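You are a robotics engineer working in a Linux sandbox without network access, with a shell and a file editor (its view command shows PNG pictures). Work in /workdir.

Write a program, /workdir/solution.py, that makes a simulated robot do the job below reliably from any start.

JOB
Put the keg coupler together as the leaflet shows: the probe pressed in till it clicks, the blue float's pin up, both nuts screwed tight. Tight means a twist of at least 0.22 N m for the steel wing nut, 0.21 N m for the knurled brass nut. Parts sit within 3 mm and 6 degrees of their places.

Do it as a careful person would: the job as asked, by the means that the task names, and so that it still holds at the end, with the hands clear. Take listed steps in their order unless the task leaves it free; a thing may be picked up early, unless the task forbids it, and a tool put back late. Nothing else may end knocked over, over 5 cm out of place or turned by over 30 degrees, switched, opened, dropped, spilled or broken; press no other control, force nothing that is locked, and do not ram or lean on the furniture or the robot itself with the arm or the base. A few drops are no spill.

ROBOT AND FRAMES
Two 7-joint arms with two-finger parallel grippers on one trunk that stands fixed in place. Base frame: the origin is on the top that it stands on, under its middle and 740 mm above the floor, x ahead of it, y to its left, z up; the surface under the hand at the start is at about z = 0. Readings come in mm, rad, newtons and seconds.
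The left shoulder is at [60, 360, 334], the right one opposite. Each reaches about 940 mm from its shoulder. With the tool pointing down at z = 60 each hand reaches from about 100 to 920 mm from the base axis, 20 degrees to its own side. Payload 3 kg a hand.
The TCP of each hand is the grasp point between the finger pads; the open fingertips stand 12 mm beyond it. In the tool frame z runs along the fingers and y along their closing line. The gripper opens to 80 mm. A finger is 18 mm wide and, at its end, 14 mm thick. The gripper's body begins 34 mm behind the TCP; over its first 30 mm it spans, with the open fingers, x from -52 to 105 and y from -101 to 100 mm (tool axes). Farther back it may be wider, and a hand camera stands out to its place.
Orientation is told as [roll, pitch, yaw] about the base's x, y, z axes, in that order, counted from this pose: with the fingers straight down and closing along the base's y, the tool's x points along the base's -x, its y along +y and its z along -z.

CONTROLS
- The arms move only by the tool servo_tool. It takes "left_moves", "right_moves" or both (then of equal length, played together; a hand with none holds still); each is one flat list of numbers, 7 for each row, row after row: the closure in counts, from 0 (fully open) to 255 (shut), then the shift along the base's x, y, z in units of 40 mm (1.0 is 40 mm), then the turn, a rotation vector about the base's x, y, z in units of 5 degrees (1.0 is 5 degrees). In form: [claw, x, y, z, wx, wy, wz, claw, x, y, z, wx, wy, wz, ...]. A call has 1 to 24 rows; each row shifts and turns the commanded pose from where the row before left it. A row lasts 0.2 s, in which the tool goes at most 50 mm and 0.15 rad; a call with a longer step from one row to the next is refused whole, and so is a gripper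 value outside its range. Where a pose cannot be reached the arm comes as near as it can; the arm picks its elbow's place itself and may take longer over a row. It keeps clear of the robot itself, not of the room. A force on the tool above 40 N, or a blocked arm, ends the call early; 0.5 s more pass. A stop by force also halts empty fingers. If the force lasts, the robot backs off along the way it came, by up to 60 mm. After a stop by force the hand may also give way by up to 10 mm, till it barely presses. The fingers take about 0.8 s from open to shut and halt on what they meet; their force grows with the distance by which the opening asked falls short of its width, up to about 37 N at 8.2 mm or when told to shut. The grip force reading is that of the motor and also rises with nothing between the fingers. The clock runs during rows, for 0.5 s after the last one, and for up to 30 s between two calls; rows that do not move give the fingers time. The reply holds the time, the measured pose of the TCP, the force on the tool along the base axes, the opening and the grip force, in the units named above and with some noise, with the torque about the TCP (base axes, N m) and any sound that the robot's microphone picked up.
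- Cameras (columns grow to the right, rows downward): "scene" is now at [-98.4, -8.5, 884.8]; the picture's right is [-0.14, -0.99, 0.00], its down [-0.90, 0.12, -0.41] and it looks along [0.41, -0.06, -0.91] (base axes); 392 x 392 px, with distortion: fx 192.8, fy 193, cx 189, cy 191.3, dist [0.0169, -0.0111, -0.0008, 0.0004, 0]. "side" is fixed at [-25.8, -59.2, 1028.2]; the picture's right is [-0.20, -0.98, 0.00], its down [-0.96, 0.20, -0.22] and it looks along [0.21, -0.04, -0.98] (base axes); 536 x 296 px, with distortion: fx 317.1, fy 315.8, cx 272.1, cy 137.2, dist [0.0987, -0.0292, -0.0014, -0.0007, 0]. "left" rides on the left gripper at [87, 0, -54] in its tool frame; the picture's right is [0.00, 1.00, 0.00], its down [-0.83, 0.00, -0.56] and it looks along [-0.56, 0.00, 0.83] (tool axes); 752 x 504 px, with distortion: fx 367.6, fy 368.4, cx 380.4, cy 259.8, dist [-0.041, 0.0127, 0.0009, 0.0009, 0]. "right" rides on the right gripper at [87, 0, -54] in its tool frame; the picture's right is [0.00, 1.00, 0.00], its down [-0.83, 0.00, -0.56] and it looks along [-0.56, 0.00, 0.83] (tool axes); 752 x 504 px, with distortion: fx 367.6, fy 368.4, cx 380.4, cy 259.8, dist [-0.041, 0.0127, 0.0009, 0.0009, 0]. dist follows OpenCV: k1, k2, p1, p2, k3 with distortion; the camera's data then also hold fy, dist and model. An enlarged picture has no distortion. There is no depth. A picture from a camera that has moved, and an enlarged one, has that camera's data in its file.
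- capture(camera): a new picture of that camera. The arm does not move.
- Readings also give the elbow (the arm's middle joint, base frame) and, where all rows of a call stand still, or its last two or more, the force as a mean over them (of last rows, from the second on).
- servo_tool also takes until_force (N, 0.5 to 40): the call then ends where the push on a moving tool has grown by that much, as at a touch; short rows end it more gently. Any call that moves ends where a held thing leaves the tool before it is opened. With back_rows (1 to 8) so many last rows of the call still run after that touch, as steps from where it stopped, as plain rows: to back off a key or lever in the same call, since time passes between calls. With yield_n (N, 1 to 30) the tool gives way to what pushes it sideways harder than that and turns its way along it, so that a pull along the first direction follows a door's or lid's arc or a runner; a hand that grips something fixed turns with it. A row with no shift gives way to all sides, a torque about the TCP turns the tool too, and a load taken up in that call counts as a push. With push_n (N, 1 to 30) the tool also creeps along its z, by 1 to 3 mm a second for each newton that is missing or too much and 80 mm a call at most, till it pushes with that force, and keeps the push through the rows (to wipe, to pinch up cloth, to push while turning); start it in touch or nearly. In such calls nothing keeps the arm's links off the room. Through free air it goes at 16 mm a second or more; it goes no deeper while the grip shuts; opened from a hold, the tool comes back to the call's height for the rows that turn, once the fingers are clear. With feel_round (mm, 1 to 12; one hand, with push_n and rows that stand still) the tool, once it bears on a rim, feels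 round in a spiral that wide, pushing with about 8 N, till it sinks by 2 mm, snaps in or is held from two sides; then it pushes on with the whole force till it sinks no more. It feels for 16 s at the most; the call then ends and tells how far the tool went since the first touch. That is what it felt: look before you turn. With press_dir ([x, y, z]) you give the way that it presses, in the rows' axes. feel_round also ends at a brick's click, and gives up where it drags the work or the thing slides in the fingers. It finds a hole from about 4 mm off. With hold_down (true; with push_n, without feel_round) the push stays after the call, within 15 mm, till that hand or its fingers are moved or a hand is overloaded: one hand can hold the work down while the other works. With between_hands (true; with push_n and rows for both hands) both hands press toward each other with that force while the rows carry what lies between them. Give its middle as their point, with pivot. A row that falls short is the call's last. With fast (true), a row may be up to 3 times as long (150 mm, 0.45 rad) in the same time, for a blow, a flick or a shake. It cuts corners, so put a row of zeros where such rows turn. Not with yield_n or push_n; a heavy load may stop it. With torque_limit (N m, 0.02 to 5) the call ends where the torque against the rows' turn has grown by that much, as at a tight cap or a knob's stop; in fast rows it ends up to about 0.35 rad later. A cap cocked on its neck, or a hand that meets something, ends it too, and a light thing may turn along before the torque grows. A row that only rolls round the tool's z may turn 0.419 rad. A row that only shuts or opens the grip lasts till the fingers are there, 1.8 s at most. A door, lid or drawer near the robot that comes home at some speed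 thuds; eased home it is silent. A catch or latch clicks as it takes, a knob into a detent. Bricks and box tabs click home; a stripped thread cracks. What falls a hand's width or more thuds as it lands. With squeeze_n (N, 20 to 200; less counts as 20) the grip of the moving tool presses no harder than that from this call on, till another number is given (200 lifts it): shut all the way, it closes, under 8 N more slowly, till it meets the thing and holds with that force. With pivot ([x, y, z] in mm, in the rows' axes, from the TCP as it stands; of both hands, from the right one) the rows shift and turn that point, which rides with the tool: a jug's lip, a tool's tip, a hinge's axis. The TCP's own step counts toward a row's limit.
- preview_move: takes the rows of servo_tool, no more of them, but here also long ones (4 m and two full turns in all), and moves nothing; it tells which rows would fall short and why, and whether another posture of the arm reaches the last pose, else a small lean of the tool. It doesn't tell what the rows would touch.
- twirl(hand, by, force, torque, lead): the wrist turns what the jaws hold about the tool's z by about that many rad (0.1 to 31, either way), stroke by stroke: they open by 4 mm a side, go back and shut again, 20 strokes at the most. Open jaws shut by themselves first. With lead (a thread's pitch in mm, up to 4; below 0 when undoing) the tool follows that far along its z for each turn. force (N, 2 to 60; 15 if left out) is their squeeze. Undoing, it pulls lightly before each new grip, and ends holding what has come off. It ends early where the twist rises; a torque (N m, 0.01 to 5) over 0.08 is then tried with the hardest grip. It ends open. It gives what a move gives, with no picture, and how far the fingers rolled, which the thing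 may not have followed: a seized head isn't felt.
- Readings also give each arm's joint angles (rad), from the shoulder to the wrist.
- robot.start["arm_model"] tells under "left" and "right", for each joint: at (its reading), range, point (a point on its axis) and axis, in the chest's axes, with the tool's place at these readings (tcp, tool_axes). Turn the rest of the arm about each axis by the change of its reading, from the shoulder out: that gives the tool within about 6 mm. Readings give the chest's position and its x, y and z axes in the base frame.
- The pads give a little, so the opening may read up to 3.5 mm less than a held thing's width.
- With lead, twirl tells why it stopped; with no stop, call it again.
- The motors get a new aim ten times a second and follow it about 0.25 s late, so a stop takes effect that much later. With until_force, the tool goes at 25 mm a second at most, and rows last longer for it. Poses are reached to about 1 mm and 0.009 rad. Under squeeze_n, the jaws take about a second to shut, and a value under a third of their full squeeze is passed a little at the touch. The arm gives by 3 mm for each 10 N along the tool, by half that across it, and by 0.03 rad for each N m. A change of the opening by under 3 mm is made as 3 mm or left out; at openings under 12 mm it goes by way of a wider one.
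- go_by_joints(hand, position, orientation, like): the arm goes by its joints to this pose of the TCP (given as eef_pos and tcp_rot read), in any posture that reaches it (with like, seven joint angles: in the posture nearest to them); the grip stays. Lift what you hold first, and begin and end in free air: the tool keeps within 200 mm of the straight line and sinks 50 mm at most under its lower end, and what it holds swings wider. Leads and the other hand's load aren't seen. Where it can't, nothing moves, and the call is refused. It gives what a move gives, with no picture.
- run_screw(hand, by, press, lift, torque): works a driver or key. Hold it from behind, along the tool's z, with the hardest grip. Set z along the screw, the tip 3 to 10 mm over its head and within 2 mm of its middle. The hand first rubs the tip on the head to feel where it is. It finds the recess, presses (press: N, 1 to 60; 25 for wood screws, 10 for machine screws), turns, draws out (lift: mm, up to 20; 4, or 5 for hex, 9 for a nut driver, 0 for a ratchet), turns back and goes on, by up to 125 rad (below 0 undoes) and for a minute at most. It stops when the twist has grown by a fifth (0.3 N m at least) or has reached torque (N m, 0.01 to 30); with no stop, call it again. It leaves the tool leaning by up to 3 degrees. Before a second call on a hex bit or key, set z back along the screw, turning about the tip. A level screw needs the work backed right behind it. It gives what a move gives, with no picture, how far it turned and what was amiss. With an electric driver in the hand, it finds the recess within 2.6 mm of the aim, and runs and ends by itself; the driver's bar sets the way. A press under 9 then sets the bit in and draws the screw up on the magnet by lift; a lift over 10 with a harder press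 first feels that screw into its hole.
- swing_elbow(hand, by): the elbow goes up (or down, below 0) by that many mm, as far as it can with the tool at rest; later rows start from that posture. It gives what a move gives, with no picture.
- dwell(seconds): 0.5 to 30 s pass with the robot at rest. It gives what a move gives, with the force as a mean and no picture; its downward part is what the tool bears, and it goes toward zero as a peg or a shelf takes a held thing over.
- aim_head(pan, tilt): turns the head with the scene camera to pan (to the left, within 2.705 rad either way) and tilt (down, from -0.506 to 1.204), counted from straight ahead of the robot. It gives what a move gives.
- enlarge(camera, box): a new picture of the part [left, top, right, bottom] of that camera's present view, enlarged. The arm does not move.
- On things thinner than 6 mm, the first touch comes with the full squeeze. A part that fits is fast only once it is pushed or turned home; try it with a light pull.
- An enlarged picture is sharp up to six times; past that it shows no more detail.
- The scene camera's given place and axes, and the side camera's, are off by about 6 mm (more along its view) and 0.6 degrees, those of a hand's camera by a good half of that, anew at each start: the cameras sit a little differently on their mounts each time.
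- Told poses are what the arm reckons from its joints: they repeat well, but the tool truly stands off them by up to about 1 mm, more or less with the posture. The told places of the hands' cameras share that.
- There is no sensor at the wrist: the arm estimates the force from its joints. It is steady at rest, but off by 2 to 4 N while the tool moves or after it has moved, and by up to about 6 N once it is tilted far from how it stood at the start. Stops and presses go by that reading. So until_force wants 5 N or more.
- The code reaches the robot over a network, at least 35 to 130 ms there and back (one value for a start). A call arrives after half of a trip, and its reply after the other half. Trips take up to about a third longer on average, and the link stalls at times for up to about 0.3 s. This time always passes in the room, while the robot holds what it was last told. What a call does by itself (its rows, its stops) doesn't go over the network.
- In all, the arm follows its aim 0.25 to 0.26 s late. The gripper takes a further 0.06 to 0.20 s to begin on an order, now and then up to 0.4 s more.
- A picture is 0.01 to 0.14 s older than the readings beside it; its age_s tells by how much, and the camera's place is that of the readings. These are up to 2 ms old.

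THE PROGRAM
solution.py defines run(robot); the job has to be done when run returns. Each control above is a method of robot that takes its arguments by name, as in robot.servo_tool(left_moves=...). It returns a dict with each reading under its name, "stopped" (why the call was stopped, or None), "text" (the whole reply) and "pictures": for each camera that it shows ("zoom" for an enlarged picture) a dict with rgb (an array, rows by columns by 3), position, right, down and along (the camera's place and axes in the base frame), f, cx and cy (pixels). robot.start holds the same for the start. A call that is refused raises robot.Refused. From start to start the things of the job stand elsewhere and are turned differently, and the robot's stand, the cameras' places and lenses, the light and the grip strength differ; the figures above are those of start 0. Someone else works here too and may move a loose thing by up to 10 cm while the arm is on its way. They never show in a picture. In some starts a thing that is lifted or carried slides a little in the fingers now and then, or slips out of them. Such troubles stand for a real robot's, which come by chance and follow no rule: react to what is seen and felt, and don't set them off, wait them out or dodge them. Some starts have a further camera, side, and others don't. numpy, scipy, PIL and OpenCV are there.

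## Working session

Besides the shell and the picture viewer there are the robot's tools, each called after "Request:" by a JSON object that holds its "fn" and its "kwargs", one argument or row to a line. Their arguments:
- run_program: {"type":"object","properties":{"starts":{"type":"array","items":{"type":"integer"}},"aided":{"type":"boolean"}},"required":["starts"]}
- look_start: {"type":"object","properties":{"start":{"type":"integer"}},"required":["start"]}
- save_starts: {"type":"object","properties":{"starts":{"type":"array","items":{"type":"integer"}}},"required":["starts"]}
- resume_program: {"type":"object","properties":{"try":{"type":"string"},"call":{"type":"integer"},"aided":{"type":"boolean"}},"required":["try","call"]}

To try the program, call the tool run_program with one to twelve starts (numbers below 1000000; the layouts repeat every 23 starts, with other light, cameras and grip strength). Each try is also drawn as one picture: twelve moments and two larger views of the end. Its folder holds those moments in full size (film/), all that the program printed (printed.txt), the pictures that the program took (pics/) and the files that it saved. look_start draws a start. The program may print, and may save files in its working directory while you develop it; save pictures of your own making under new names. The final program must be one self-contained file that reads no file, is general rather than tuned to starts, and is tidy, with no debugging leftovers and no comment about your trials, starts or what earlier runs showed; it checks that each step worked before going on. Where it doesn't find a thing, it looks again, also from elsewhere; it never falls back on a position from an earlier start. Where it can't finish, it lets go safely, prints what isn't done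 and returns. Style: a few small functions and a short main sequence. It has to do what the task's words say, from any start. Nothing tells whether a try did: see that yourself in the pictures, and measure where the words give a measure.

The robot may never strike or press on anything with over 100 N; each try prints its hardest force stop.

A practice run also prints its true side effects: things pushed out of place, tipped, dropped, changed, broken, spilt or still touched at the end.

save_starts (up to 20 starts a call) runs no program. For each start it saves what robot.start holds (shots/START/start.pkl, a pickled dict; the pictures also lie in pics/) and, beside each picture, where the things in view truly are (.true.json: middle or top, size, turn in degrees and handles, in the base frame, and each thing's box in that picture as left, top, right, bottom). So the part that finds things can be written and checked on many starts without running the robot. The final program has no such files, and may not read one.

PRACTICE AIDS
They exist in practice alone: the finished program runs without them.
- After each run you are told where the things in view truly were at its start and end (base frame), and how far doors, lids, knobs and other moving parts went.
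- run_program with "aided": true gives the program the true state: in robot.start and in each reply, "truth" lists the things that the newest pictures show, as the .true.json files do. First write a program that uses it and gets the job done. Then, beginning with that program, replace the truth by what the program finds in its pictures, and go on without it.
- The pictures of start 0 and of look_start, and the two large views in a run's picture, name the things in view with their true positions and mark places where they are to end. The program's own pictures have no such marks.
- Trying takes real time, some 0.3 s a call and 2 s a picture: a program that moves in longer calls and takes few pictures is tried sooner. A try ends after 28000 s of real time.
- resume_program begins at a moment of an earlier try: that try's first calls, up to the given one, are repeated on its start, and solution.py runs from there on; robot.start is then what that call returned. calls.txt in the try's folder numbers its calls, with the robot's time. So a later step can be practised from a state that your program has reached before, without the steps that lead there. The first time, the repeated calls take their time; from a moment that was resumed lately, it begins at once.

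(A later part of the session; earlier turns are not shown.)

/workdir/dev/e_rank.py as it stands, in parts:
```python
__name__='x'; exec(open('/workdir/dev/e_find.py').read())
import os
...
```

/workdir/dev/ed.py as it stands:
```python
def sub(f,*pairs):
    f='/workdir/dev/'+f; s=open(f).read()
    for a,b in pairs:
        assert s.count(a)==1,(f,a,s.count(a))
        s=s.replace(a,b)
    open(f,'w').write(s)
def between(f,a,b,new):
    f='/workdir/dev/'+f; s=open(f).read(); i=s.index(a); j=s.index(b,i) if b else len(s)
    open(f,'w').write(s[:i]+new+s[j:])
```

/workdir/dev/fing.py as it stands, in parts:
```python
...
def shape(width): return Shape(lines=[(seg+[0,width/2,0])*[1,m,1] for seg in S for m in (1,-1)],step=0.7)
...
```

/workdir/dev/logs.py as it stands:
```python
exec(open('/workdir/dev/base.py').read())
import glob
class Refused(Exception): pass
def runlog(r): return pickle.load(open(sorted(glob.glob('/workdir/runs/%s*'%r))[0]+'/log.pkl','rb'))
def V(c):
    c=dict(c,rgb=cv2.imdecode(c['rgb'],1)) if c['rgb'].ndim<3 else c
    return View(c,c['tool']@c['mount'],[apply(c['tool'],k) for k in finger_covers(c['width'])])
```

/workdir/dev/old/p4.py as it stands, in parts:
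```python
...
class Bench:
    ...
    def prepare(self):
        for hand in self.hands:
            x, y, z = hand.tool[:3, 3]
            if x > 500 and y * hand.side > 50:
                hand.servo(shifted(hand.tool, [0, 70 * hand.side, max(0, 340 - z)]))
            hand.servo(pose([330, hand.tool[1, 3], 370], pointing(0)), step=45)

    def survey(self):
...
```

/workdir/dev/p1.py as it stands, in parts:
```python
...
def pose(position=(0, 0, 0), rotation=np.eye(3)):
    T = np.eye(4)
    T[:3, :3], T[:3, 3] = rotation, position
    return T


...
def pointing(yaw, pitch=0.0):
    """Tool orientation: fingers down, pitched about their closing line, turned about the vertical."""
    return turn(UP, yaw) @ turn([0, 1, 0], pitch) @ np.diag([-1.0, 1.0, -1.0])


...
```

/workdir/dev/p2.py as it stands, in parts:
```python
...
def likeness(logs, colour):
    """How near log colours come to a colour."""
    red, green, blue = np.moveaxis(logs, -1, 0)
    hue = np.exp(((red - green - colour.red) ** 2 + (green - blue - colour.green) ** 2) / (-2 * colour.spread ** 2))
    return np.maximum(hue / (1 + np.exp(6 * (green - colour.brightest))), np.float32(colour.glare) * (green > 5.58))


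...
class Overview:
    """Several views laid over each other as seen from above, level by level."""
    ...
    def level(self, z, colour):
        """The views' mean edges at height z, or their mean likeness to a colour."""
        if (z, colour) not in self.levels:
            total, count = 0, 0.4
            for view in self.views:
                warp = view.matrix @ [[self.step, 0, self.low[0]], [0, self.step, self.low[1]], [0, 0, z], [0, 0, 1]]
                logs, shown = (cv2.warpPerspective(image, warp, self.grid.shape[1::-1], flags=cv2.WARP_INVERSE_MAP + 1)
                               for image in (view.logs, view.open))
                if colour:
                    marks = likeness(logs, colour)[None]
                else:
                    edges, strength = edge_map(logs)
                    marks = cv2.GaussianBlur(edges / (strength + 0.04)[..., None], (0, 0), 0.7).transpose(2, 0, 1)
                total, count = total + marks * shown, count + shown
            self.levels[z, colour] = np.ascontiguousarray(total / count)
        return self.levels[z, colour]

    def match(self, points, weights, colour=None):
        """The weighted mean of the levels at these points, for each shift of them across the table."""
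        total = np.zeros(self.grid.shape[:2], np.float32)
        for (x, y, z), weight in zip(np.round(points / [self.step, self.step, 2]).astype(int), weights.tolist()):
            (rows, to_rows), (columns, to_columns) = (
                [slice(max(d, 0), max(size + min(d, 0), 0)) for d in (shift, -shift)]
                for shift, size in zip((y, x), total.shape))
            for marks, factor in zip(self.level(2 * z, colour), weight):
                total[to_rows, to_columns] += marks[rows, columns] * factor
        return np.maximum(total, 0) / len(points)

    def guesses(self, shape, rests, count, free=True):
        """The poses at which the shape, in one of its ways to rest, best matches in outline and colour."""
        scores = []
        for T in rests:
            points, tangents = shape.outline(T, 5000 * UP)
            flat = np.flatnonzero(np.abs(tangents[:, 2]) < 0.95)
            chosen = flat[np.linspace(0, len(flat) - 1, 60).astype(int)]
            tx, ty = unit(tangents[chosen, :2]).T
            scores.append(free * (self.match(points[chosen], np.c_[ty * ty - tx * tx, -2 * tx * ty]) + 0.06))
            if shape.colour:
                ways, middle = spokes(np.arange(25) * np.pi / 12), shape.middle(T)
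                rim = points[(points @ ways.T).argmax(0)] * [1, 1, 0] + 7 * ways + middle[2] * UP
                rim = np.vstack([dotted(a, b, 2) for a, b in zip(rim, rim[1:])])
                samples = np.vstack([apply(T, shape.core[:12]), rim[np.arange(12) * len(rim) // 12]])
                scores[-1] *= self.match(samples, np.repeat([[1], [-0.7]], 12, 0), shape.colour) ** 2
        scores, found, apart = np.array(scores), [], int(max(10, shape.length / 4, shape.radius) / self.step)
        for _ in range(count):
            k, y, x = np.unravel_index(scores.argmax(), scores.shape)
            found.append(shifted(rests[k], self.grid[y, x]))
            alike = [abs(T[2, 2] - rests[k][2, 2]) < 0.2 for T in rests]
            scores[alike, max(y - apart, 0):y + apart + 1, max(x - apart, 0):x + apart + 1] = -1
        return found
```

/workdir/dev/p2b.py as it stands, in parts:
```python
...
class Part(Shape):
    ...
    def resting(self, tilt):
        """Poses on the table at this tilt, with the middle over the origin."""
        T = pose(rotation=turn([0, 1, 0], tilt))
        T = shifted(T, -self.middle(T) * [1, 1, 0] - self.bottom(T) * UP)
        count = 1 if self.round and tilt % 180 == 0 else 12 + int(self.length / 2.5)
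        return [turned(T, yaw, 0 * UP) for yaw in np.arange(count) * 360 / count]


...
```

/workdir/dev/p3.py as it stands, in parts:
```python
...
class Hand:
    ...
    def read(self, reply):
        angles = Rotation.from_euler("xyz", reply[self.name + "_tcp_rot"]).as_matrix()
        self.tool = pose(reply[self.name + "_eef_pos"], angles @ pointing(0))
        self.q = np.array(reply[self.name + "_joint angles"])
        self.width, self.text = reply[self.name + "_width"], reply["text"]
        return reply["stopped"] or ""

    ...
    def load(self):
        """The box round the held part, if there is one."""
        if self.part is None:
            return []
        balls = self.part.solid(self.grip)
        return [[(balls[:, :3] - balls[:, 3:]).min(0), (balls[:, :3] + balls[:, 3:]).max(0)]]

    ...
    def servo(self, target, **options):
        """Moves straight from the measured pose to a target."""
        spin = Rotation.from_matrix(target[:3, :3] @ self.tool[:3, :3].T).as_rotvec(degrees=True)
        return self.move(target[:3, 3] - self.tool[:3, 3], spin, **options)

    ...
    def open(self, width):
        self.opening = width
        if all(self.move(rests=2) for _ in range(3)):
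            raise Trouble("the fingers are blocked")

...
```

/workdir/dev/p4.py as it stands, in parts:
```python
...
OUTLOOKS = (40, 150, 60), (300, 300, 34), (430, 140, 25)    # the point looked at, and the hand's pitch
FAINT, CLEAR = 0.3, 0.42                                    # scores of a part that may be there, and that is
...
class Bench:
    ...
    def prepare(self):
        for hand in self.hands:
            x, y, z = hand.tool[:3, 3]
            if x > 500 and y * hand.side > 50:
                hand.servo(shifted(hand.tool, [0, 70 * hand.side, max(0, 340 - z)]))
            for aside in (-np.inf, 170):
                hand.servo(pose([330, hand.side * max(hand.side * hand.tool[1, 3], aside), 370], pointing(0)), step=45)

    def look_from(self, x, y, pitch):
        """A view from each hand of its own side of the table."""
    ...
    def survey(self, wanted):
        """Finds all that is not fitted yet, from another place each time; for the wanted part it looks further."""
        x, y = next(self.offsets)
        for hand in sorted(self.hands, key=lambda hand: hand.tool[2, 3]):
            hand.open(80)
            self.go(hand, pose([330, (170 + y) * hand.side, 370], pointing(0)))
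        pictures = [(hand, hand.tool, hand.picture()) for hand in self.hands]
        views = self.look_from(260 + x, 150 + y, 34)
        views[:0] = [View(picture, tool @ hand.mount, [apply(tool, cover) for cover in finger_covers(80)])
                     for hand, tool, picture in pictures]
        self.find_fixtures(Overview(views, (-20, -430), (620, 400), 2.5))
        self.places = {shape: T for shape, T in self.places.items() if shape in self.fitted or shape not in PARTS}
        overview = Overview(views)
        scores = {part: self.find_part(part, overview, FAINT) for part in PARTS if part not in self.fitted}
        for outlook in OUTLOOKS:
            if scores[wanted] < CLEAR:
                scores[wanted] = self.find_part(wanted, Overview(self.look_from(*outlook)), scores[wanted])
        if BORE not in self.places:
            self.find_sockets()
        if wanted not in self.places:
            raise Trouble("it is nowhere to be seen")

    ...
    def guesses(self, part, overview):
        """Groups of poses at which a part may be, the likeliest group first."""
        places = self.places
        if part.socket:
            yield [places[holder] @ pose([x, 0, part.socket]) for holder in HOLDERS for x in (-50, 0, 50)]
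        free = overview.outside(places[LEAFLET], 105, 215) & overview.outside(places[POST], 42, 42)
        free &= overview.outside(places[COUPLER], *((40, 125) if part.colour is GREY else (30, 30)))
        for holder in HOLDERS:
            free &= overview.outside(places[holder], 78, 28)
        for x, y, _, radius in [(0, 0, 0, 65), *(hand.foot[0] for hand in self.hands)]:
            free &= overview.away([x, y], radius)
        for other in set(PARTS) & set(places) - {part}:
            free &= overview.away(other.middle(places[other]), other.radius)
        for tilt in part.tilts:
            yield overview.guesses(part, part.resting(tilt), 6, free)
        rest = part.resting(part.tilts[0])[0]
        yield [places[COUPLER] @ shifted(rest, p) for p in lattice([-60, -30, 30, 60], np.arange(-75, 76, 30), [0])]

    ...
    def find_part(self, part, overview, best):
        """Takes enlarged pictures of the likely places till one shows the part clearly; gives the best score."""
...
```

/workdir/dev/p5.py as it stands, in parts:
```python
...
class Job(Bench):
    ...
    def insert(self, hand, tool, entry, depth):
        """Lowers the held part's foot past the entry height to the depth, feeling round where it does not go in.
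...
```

View /tmp/m.png

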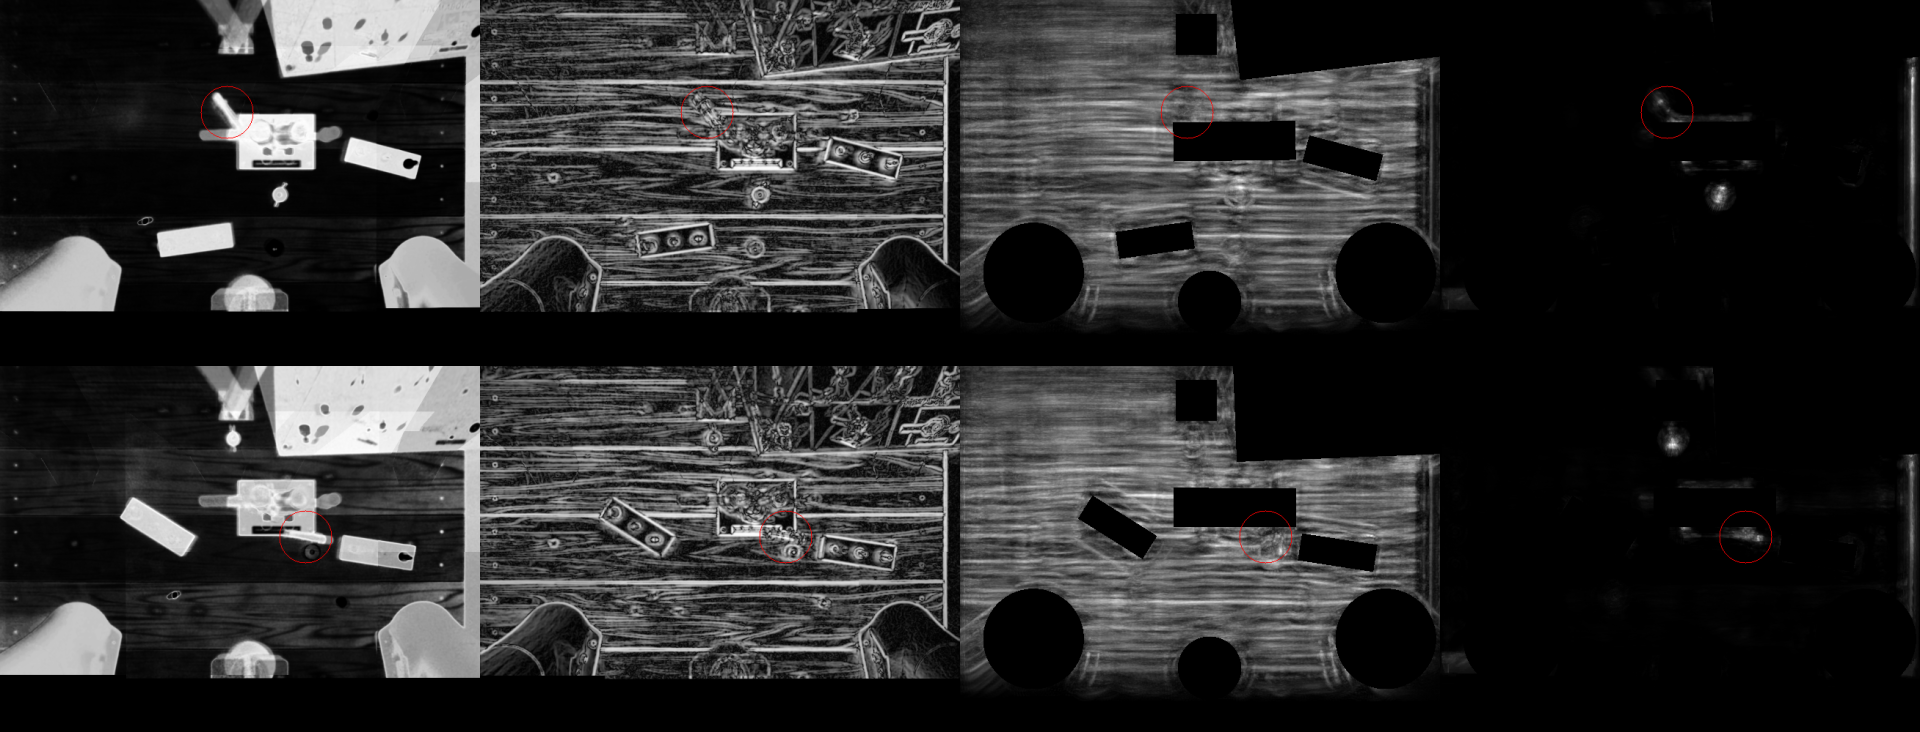

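```bash
cd /workdir/dev; cat > /tmp/ed4.py <<'E'
import sys; sys.path.insert(0,'/workdir/dev')
from ed import *
sub('p2.py',('''                    marks = likeness(logs, colour)[None]
''','''                    marks = np.abs(likeness(logs, colour) - np.float32([0, 1])[:, None, None])
'''),
("or their mean likeness to a colour.","or how like and how unlike a colour they are."),
("        return np.maximum(total, 0) / len(points)\n","        return total / len(points)\n"),
("scores.append(free * (self.match(points[chosen], np.c_[ty * ty - tx * tx, -2 * tx * ty]) + 0.06))",
 "scores.append(free * (self.match(points[chosen], np.c_[ty * ty - tx * tx, -2 * tx * ty]).clip(0) + 0.06))"),
("self.match(samples, np.repeat([[1], [-0.7]], 12, 0), shape.colour) ** 2","(self.match(samples, np.repeat([[2, 0], [0, 1.4]], 12, 0), shape.colour) - 0.6).clip(0) ** 2"),
("zip(self.level(2 * z, colour), weight):\n                total[to_rows, to_columns] += marks[rows, columns] * factor","zip(self.level(2 * z, colour), weight):\n                total[to_rows, to_columns] += marks[rows, columns] * factor"))
E
python3 /tmp/ed4.py; rm /tmp/fix_*; timeout 570 ./par e_rank.py
```

```text
0 030_start0 PROBE:5 | PROBE:7 | 24s
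1 030_start1 PROBE:2 | PROBE:X | 24s
2 030_start10 | 13s
3 030_start11 PROBE:2 | BRASS_N:3 | 19s
4 030_start12 PROBE:2 | 11s
5 030_start13 PROBE:2 | | 15s
6 030_start2 PROBE:2 | | 18s
7 030_start3 0s
8 030_start6 | 16s
9 030_start7 PROBE:6 | PROBE:4 | 26s
10 030_start8 PROBE:1 | | 21s
11 030_start9 PROBE:2 WING_NU:1 | PROBE:2 WING_NU:1 | 29s
12 034_start1 PROBE:2 | | 21s
13 034_start11 PROBE:2 | 16s
14 034_start14 FLOAT:2 | 17s
15 034_start15 | 15s
16 034_start16 | | 23s
17 034_start17 PROBE:5 | 14s
18 034_start18 PROBE:4 | PROBE:3 WING_NU:X | 30s
19 034_start19 PROBE:2 | | 25s
20 034_start20 PROBE:2 | | 25s
21 034_start21 PROBE:9 | | 24s
22 034_start22 | | 15s
22 034_start3 PROBE:2 | | 18s
```

```bash
cd /workdir/dev; python3 - <<'E'
from ed import *
sub('p4.py',("part.resting(tilt), 6, free)","part.resting(tilt), 4 + int(part.length / 10), free)"),
('''            for aside in (-np.inf, 170):
                hand.servo(pose([330, hand.side * max(hand.side * hand.tool[1, 3], aside), 370], pointing(0)), step=45)
''','''            hand.servo(pose([330, hand.tool[1, 3], 370], pointing(0)), step=45)
'''),
("key=lambda hand: hand.tool[2, 3]):","key=lambda hand: hand.side * hand.tool[1, 3]):"),
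('''        self.places = {shape: T for shape, T in self.places.items() if shape in self.fitted or shape not in PARTS}
        overview = Overview(views)
        scores = {part: self.find_part(part, overview, FAINT) for part in PARTS if part not in self.fitted}
        for outlook in OUTLOOKS:
            if scores[wanted] < CLEAR:
                scores[wanted] = self.find_part(wanted, Overview(self.look_from(*outlook)), scores[wanted])
''','''        overview = Overview(views)
        scores = {part: self.find_part(part, overview, FAINT if part is wanted else CLEAR)
                  for part in PARTS if part not in self.places and part not in self.fitted or part is wanted}
        for outlook in OUTLOOKS:
            if scores[wanted] < CLEAR:
                scores[wanted] = self.find_part(wanted, Overview(self.look_from(*outlook)), scores[wanted])
'''),
("Finds all that is not fitted yet, from another place each time; for the wanted part it looks further.","Finds what is missing, from another place each time; for the wanted part it also looks further out."))
E
grep -v "hardest" ../runs/034_start15/notes.txt | sed -n '/c353/,/c358/p' | cut -c1-200; grep -E "^c(34[0-9]|35[0-9]) " ../runs/034_start15/moves.txt | cut -c1-120
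cat > /tmp/e7.py <<'E'
exec(open('/workdir/dev/logs.py').read()); exec(open('/workdir/dev/p4.py').read())
for run in ('034_start15','034_start20'):
    d=pickle.load(open('/workdir/runs/%s/log.pkl'%run,'rb'))
    calls=[l.split() for l in open('/workdir/runs/%s/moves.txt'%run) if 'travel<' in l]
    print(run,len(calls),len(d['go']))
    for c,g in zip(calls,d['go']):
        n=int(c[0][1:])
        if run.endswith('15') and 340<n<362 or run.endswith('20') and (60<n<112 or 395<n<425): print(c[0],c[3][10:],c[4],*c[5:8],np.round(g[2],2))
E
python3 /tmp/e7.py
```

```text
[62 c353] plan take L 1.9 [ 397.7 -266.7   28.4][ 0.  0. -1.] w 33.0 t 0.0
[62 c354] TROUBLE no free way for the left arm
[62 c354] RETRY mount VALVE t 605.3
[62 c356] plan take L 2.08 [ 397.7 -266.7   28.4][ 0.  0. -1.] w 33.0 t 0.0
[64 c367] take loc VALVE [ 396.2 -267.2    0.7][0. 0. 1.] d[-1.6 -0.5 -1.2] v2 0.78 p0.93 err[-0.8 -0.2  0.7] tilt0
[65 c374] grip VALVE L [-0.1  0.1 26.4][-0.01 -0.   -1.  ] d[-0.1 -0.5 -0.1] bias -0.9 w 16.6 [0.58, 0.58] err[-0.2 -0.6  0.9] tilt0
[65 c374] plan put L 4.81 [ 329.7 -109.9  105.4][-0.   -0.01 -1.  ] w 26.6 t 0
[67 c381] check_base fit PORT [ 329.3 -110.7    0.6][0. 0. 1.] d[-0.2 -0.2  0.6] v2 0.6 p0.83 
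[68 c382] grip VALVE L [-0.1  0.  26.4][-0.01 -0.   -1.  ] d[ 0. -0.  0.] bias -0.9 w 16.6 [0.45, 0.45] err[-0.2 -0.6  0.9] tilt0
[68 c387] insert VALVE entry 90.0 depth 76.0 off [ 0.4 -0.1] foot 75.99 calls 5
[70 c396] sits fit VALVE.crown [ 330.  -110.7   75.7][0. 0. 1.] d[-0. -0. -0.] v2 0.61 p0.67 err[-0.9 -0.6  0.7] tilt0
[70 c396] STEP mount BRASS_TAIL t 671.2
[70 c398] plan take L 3.94 [ 297.2 -365.4   48.5][ 0.  0. -1.] w 23.2 t 0.0
[72 c406] take loc BRASS_TAIL [ 295.6 -365.2   21.3][0. 0. 1.] d[-1.6  0.3  0.8] v2 0.52 p0.57 err[-0.4 -0.2  1.1] tilt0
[73 c413] grip BRASS_TAIL L [-0.3  0.1 28.2][ 0.01 -0.   -1.  ] d[-0.1  0.8 -0.2] bias 0.53 w 7.8 [0.51, 0.36] err[-1.1 -0.2  0.9] tilt0
[73 c413] plan put L 0.73 [ 330.  -110.6  122.2][-0.01  0.   -1.  ] w 17.8 t 0
[75 c420] check_base fit VALVE.crown [ 330.1 -110.5   75.7][-0.  0.  1.] d[0.  0.1 0.1] v2 0.62 p0.64 err[-0.9 -0.5  0.7] tilt0
[76 c421] grip BRASS_TAIL L [-0.4  0.  28.2][ 0.01 -0.   -1.  ] d[-0. -0. -0.] bias 0.33 w 7.8 [0.47, 0.46] err[-0.1 -0.3  1.2] tilt0
[76 c425] insert BRASS_TAIL entry 95.75 depth 91.0 off [-0.2 -0.3] foot 91.55 calls 4
[78 c434] sits fit BRASS_TAIL.crown [ 329.8 -110.8   91.3][0.   0.01 1.  ] d[-0. -0.  0.] v2 0.51 p0.50 err[-0.2 -0.7  1.1] tilt0
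[78 c434] STEP mount BRASS_NUT t 724.5
[78 c436] plan take L 8.14 [ 408.8 -129.9   19.9][-0.17 -0.05 -0.98] w 38.0 t 0.0
[79 c441] take loc BRASS_NUT [ 405.9 -130.7    1. ][0. 0. 1.] d[-1.7 -0.4 -0. ] v1 0.6 p0.59 err[-0.1 -0.7  0.8] tilt0
[80 c448] grip BRASS_NUT L [-2.1 -0.1 19. ][ 0.16  0.   -0.99] d[0.2 0.1 0.2] bias -0.14 w 29.9 [0.55, 0.55] err[-0.5 -0.3  1.3] tilt0
[80 c448] plan put L 1.72 [ 330.7 -111.2  109.6][-0.14  0.09 -0.99] w 39.9 t 0
[82 c455] check_base fit BRASS_TAIL.crown [ 329.7 -110.9   91.1][0.   0.01 1.  ] d[-0.  -0.1 -0.3] v2 0.4 p0.45 err[-0.2 -0.8  0.8] tilt0
[83 c456] grip BRASS_NUT L [-2.2 -0.1 19. ][ 0.16  0.01 -0.99] d[-0. -0. -0.] bias -0.19 w 29.9 [0.56, 0.56] err[-0.5 -0.2  0.7] tilt0
[83 c463] insert BRASS_NUT entry 128.56 depth 87.5 off [0.1 0.2] foot 88.74 calls 7
[85 c473] sits fit BRASS_NUT [ 329.5 -110.2   88.1][-0.  0.  1.] d[ 0. -0.  0.] v2 0.53 p0.65 err[-0.5 -0.2  0.9] tilt0
[85 c473] STEP tighten BRASS_NUT t 781.5
[85 c475] plan tighten L 11.31 [ 329.5 -110.4  105. ][ 0.  0. -1.] w 44 t 60
[85 c521] EVENT wind<tighten<attempt fingers rolled: 0.297 | strokes: 1
[85 c563] EVENT wind<tighten<attempt fingers rolled: 0.297 | strokes: 1
[85 c605] EVENT wind<tighten<attempt fingers rolled: 0.0 | strokes: 2 | stopped: the twist at the wrist rose to the torque asked for
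[85 c641] EVENT move<screw<wind stopped in row 4 (left hand): the torque grew by the amount asked; the commanded pose is now the measured one
[87 c650] sits fit BRASS_NUT [ 329.6 -110.3   82.7][0. 0. 1.] d[-0. -0.  0.] v2 0.54 p0.66 err[-0.4 -0.2  0.4] tilt0
[87 c650] STEP finish t 1049.2
[87 c655] END real 1677.56 cpu 139.15 robot 1056.9 {'servo_tool': [468.0, 866.0], 'go_by_joints': [97.0, 161.0], 'capture': [4.0, 5.0], 'enlarge': [83.0, 124.0], 'twirl': [3.0, 34.0]}
c340 584 r2.0 move<<genexpr><open l [329.1, -50.6, 136.5] w29.1 g42.2 F[-0.9, 1.4, 0.0] Mz-0.1 
c341 585 r2.6 move<screw<wind l [329.6, -50.3, 136.5] w28.9 g42.3 F[-0.1, -1.7, -0.1] Mz-0.07 stopped in row 4 (left han
c342 587 r1.2 move<<genexpr><open l [329.6, -50.2, 136.5] w76.4 g0.1 F[0.2, -1.4, -0.4] Mz-0.11 
c343 588 r1.2 move<withdraw<tighten l [329.7, -50.0, 181.2] w76.4 g0.1 F[0.6, -0.1, 1.0] Mz-0.03 
c344 590 r1.0 move<<genexpr><open l [329.6, -50.1, 181.1] w50.4 g0.1 F[0.7, -0.1, 1.0] Mz-0.03 
c345 591 r0.8 travel<go<approach l [305.3, -42.3, 278.2] w50.4 g0.0 F[-1.1, 0.4, 1.7] Mz-0.17 
c346 593 r1.1 travel<go<approach l [329.3, -50.5, 167.7] w50.4 g0.1 F[-0.3, 0.9, 0.9] Mz0.1 
c347 594 r0.6 move<approach<inspect l [330.3, -49.9, 167.9] w50.4 g0.2 F[0.9, 0.9, -1.8] Mz0.07 
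c349 597 r1.7 move<examine<inspect l [329.5, -50.2, 168.1] w50.4 g0.1 F[-0.5, -1.2, 1.1] Mz-0.02 
c351 600 r2.3 move<examine<inspect l [331.1, -49.9, 167.9] w50.4 g0.0 F[-0.9, -0.1, -0.9] Mz-0.07 
c352 603 r1.6 move<recover<attempt l [331.2, -49.8, 167.9] w50.4 g0.1 F[-0.6, -0.1, -0.9] Mz-0.06 
c353 604 r0.7 move<recover<attempt r [277.8, -359.7, 603.4] w49.4 g0.1 F[1.1, -1.8, 0.7] Mz0.04 
c354 605 r1.3 move<<genexpr><open l [331.2, -49.8, 167.9] w33.3 g0.0 F[-0.8, -0.1, -0.9] Mz-0.06 
c355 613 r3.7 move<recover<attempt l [331.1, -49.8, 167.9] w33.3 g0.1 F[-0.7, -0.1, -0.9] Mz-0.07 
c356 614 r1.0 move<recover<attempt r [277.8, -359.7, 603.4] w49.4 g0.0 F[1.1, -1.8, 0.7] Mz0.05 
c357 616 r1.1 move<<genexpr><open l [331.1, -49.8, 167.9] w33.3 g0.0 F[-0.8, -0.2, -0.9] Mz-0.07 
c358 618 r1.3 travel<go<approach l [117.8, -34.0, 124.7] w33.3 g0.0 F[0.7, -1.9, 0.7] Mz0.0 
c359 620 r2.4 travel<go<approach l [288.8, -130.7, 224.6] w33.3 g0.1 F[-1.5, -0.6, 1.1] Mz-0.06 
034_start15 97 97
c345 approach l [305.3, -42.3, 278.2] [ 0.63 -0.2   0.43  2.44 -0.13  0.84 -1.62]
c346 approach l [329.3, -50.5, 167.7] [ 0.61  0.11  0.38  2.43 -0.07  0.62 -2.1 ]
c358 approach l [117.8, -34.0, 124.7] [ 0.77  0.05  0.65  2.62 -0.07  0.65 -2.18]
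c359 approach l [288.8, -130.7, 224.6] [ 0.64  0.07  0.5   2.34 -0.24  0.59 -2.15]
c360 approach l [400.7, -206.6, 247.2] [ 0.66  0.32  0.37  2.02  0.07  0.49 -1.04]
c361 approach l [311.9, -310.9, 246.1] [ 0.83  0.56  0.42  1.6   0.01  0.88 -0.32]
034_start20 128 128
c62 approach l [330.9, -50.4, 154.6] [ 0.65  0.14  0.33  2.43 -0.07  0.58  0.34]
c69 approach l [405.4, -109.4, 253.1] [ 0.59  0.08  0.34  2.41 -0.04  0.16  0.21]
c70 approach l [421.0, 66.0, 72.5] [0.54 0.33 0.12 2.39 0.01 0.59 0.28]
c81 approach l [398.5, 92.2, 153.3] [0.51 0.02 0.14 2.56 0.16 0.65 0.33]
c82 approach l [460.8, 161.3, 69.9] [0.41 0.29 0.04 2.47 0.12 0.52 0.34]
c89 approach l [515.3, 241.9, 158.7] [ 0.25  0.08 -0.02  2.47  0.19  0.63 -1.61]
c90 approach l [317.2, 217.3, 79.1] [ 0.35  0.03  0.13  2.82  0.11  0.65 -2.04]
c91 approach l [461.1, 161.5, 74.1] [ 0.34  0.29  0.1   2.46  0.09  0.56 -2.76]
c105 approach l [448.9, 149.3, 69.6] [ 0.34  0.29  0.14  2.48 -0.04  0.54 -2.98]
c403 approach l [365.2, -72.0, 307.1] [ 0.5  -0.13  0.47  2.33 -0.03  0.73 -2.33]
c404 approach l [330.1, -49.9, 167.6] [ 0.65  0.11  0.34  2.42 -0.06  0.62 -2.11]
c419 approach l [135.5, -94.2, 239.0] [ 0.83 -0.16  0.6   2.49  0.04  0.78 -2.17]
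c420 approach l [312.2, -141.9, 271.5] [ 0.67  0.    0.44  2.32 -0.04  0.53 -2.33]
c421 approach l [368.7, -181.5, 81.2] [ 0.98  0.59  0.07  1.93 -0.06  0.63 -0.79]
```

```bash
cd /workdir/runs; f(){ grep -v "find_part\|hardest\|RETRY" 034_start$1/notes.txt | grep -B$2 -A$3 "TROUBLE" | cut -c1-190; }; for s in 19 3 1 21 22; do echo "== $s"; f $s 2 0; done; echo == 16; f 16 3 0 | head -24
```

```text
== 19
[0 c0] STEP prepare t 0
[0 c4] TROUBLE stopped in row 5 (left hand): the arm was blocked (forearm on something outside); the commanded pose is now the measured one
--
[69 c372] plan put R 7.02 [ 330.2 -109.8  105.2][-0.01  0.   -1.  ] w 26.8 t 0
[71 c380] check_base fit PORT [ 330.8 -109.8    0.8][-0.01 -0.    1.  ] d[0.4 0.1 0.8] v2 0.64 p0.90 
[72 c381] TROUBLE it is not properly in the fingers
--
[72 c390] plan take R 1.11 [420.1 160.3  28.2][ 0.  0. -1.] w 33.0 t 0.0
[74 c397] take loc VALVE [423.8 158.5   1.8][-0.01  0.    1.  ] d[ 3.5 -1.7  0. ] v2 0.02 p0.05 err[149.7  29.5   5.8] tilt66
[74 c397] TROUBLE it is not where it was
--
[89 c449] plan put R 5.14 [ 338.3 -116.3  104.3][-0.66  0.53 -0.53] w 26.4 t 0
[90 c453] grip VALVE R [-15.   -0.3  21.6][ 0.84  0.02 -0.54] d[ 0.  -0.1  0. ] bias -2.71 w 16.4 [0.6, 0.6] err[ 0.1 -0.4  0.5] tilt6
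[90 c487] TROUBLE stopped in row 2 (right hand): the held thing left the tool; the commanded pose is now the measured one
--
[90 c495] plan take L 1.6 [ 320.3 -239.8   27.8][ 0.  0. -1.] w 33.0 t 0.0
[92 c507] take loc VALVE [ 315.  -233.8    1.5][0.   0.02 1.  ] d[-5.3  6.4  0.2] v2 0.02 p0.04 err[ -15.  -124.6  -73.5] tilt0
[92 c507] TROUBLE it is not where it was
--
[102 c563] plan take L 2.27 [211.9 -41.3  18.5][ 0.  0. -1.] w 45.0 t 0.0
[103 c568] take loc BRASS_NUT [210.8 -35.8  -0.5][0. 0. 1.] d[-1.1  5.5 -0. ] v1 0.02 p0.18 err[-28.2 -73.8  -0.8] tilt0
[103 c568] TROUBLE it is not where it was
== 3
[0 c0] STEP prepare t 0
[0 c4] TROUBLE stopped in row 6 (left hand): the arm was blocked (forearm on something outside); the commanded pose is now the measured one
[0 c8] TROUBLE stopped in row 1 (left hand): the arm was blocked (forearm on something outside); the commanded pose is now the measured one
--
[77 c437] plan take L 8.44 [ 162.2 -260.9   17.1][-0.24 -0.24 -0.94] w 45.0 t 0.0
[79 c445] take loc BRASS_NUT [ 159.2 -256.1   -1.7][0. 0. 1.] d[-1.3  6.5 -0.3] v2 0.06 p0.30 err[-66.8  -8.1  -2. ] tilt0
[79 c445] TROUBLE it is not where it was
== 1
[42 c205] plan put R 5.07 [330.4 -50.3 139.6][-0.01  0.02 -1.  ] w 27.1 t 0
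[43 c210] EVENT move<examine<check_base stopped in row 10 (right hand): the held thing left the tool; the commanded pose is now the measured one
[43 c210] TROUBLE stopped in row 10 (right hand): the held thing left the tool; the commanded pose is now the measured one
--
[43 c215] REFUSED go_by_joints travel<go<approach it found no way there; nothing moved right [ 294.85 -171.59  117.26] [ 1.69 -0.96 -1.63  2.94 -1.22  0.74 -2.51] from [ 0.02 -0.9  -0.01  2.
[43 c215] REFUSED go_by_joints travel<go<approach it found no way there; nothing moved right [ 326.74 -211.83  129.38] [ 1.52 -0.57 -1.23  2.94 -1.09  0.72 -2.97] from [ 0.02 -0.9  -0.01  2.
[43 c215] TROUBLE the robot finds no way for the right arm
--
[43 c218] REFUSED go_by_joints travel<go<approach it found no way there; nothing moved right [ 333.93 -332.39   69.51] [ 1.52 -0.42 -1.63  2.94 -1.39  0.65 -2.34] from [ 0.02 -0.9  -0.01  2.
[43 c218] REFUSED go_by_joints travel<go<approach it found no way there; nothing moved right [262.   -55.39 215.78] [ 1.86 -0.97 -1.3   2.94 -1.4   0.6  -2.2 ] from [ 0.02 -0.9  -0.01  2.1  
[43 c218] TROUBLE the robot finds no way for the right arm
--
[43 c227] plan take L 1.81 [ 340.7 -219.3   15.1][ 0.  0. -1.] w 32.0 t 0.0
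[45 c240] take loc SEAL [ 343.  -222.3    1.1][ 0.03 -0.02  1.  ] d[ 2.4 -3.   0.2] v2 0.01 p0.01 err[  13.1 -172.3 -121.4] tilt8
[45 c240] TROUBLE it is not where it was
--
[57 c303] plan take R 1.63 [335.2 188.7  17.7][ 0.  0. -1.] w 44.0 t 0.0
[59 c316] take loc WING_NUT [330.2 190.8  -0.2][0. 0. 1.] d[-5.   2.1  0.2] v2 0.03 p0.10 err[-10.8 -62.2  -1.4] tilt0
[59 c316] TROUBLE it is not where it was
== 21
[101 c406] EVENT travel<go<approach heard: thud
[103 c411] check_base fit PORT [ 330.3 -110.9    1.2][-0.    0.01  1.  ] d[0.  0.  1.2] v2 0.61 p0.89 
[104 c412] TROUBLE it is not properly in the fingers
--
[104 c421] plan take R 1.63 [380.3 180.2  28.1][ 0.  0. -1.] w 33.0 t 0.0
[106 c433] take loc VALVE [373.  175.3   1.6][-0.01  0.    1.  ] d[-7.4 -4.9 -0.1] v2 0.01 p0.03 err[ 94.  359.3   5.6] tilt66
[106 c433] TROUBLE it is not where it was
== 22
[26 c91] plan put R 2.79 [377.8 -47.9 117.3][ 0.72 -0.68 -0.07] w 31.6 t 0
[27 c95] grip PROBE R [-72.5  -0.1   9. ][ 1.   -0.   -0.09] d[-0.2  0.3 -0.4] bias -1.0 w 21.6 [0.41, 0.42] err[-1.3  0.5  3.3] tilt1
[27 c140] TROUBLE it does not go in
--
[87 c543] take loc BRASS_NUT [508.2  28.7   0.1][0. 0. 1.] d[-2.7 -0.3 -0.1] v1 0.53 p0.53 err[-0.8 -0.3 -0.2] tilt0
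[87 c549] EVENT move<take<mount stopped in row 3 (right hand): the held thing left the tool; the commanded pose is now the measured one
[87 c549] TROUBLE stopped in row 3 (right hand): the held thing left the tool; the commanded pose is now the measured one
== 16
[52 c249] plan take R 1.79 [166.  137.4  18.6][ 0.  0. -1.] w 44.0 t 0.0
[54 c261] take loc WING_NUT [164.3 137.6   0.2][0. 0. 1.] d[-1.7  0.2 -0.4] v2 0.5 p0.82 err[-0.7 -0.4 -1.1] tilt0
[54 c267] EVENT move<take<mount stopped in row 3 (right hand): the held thing left the tool; the commanded pose is now the measured one
[54 c267] TROUBLE stopped in row 3 (right hand): the held thing left the tool; the commanded pose is now the measured one
--
[64 c301] grip WING_NUT R [ 4.3 -0.1  1.1][-0.77  0.01  0.63] d[-0.3 -0.4 -0.4] bias -0.77 w 29.1 [0.43, 0.45] err[ 0.1 -0.   1.8] tilt179
[64 c301] plan lay R 71.61 [441.  185.6  28.2][-0.09 -0.54 -0.84] w 43.1 t 0
[125 c384] plan take None inf
[125 c384] TROUBLE there is no room for a hand
[125 c386] plan take None inf
[125 c386] TROUBLE there is no room for a hand
[125 c388] plan take None inf
[125 c388] TROUBLE there is no room for a hand
[125 c390] plan take None inf
[125 c390] TROUBLE there is no room for a hand
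[125 c392] plan take None inf
[125 c392] TROUBLE there is no room for a hand
[125 c394] plan take None inf
[125 c394] TROUBLE there is no room for a hand
[125 c396] plan take None inf
[125 c396] TROUBLE there is no room for a hand
[125 c398] plan take None inf
[125 c398] TROUBLE there is no room for a hand
[125 c400] plan take None inf
```

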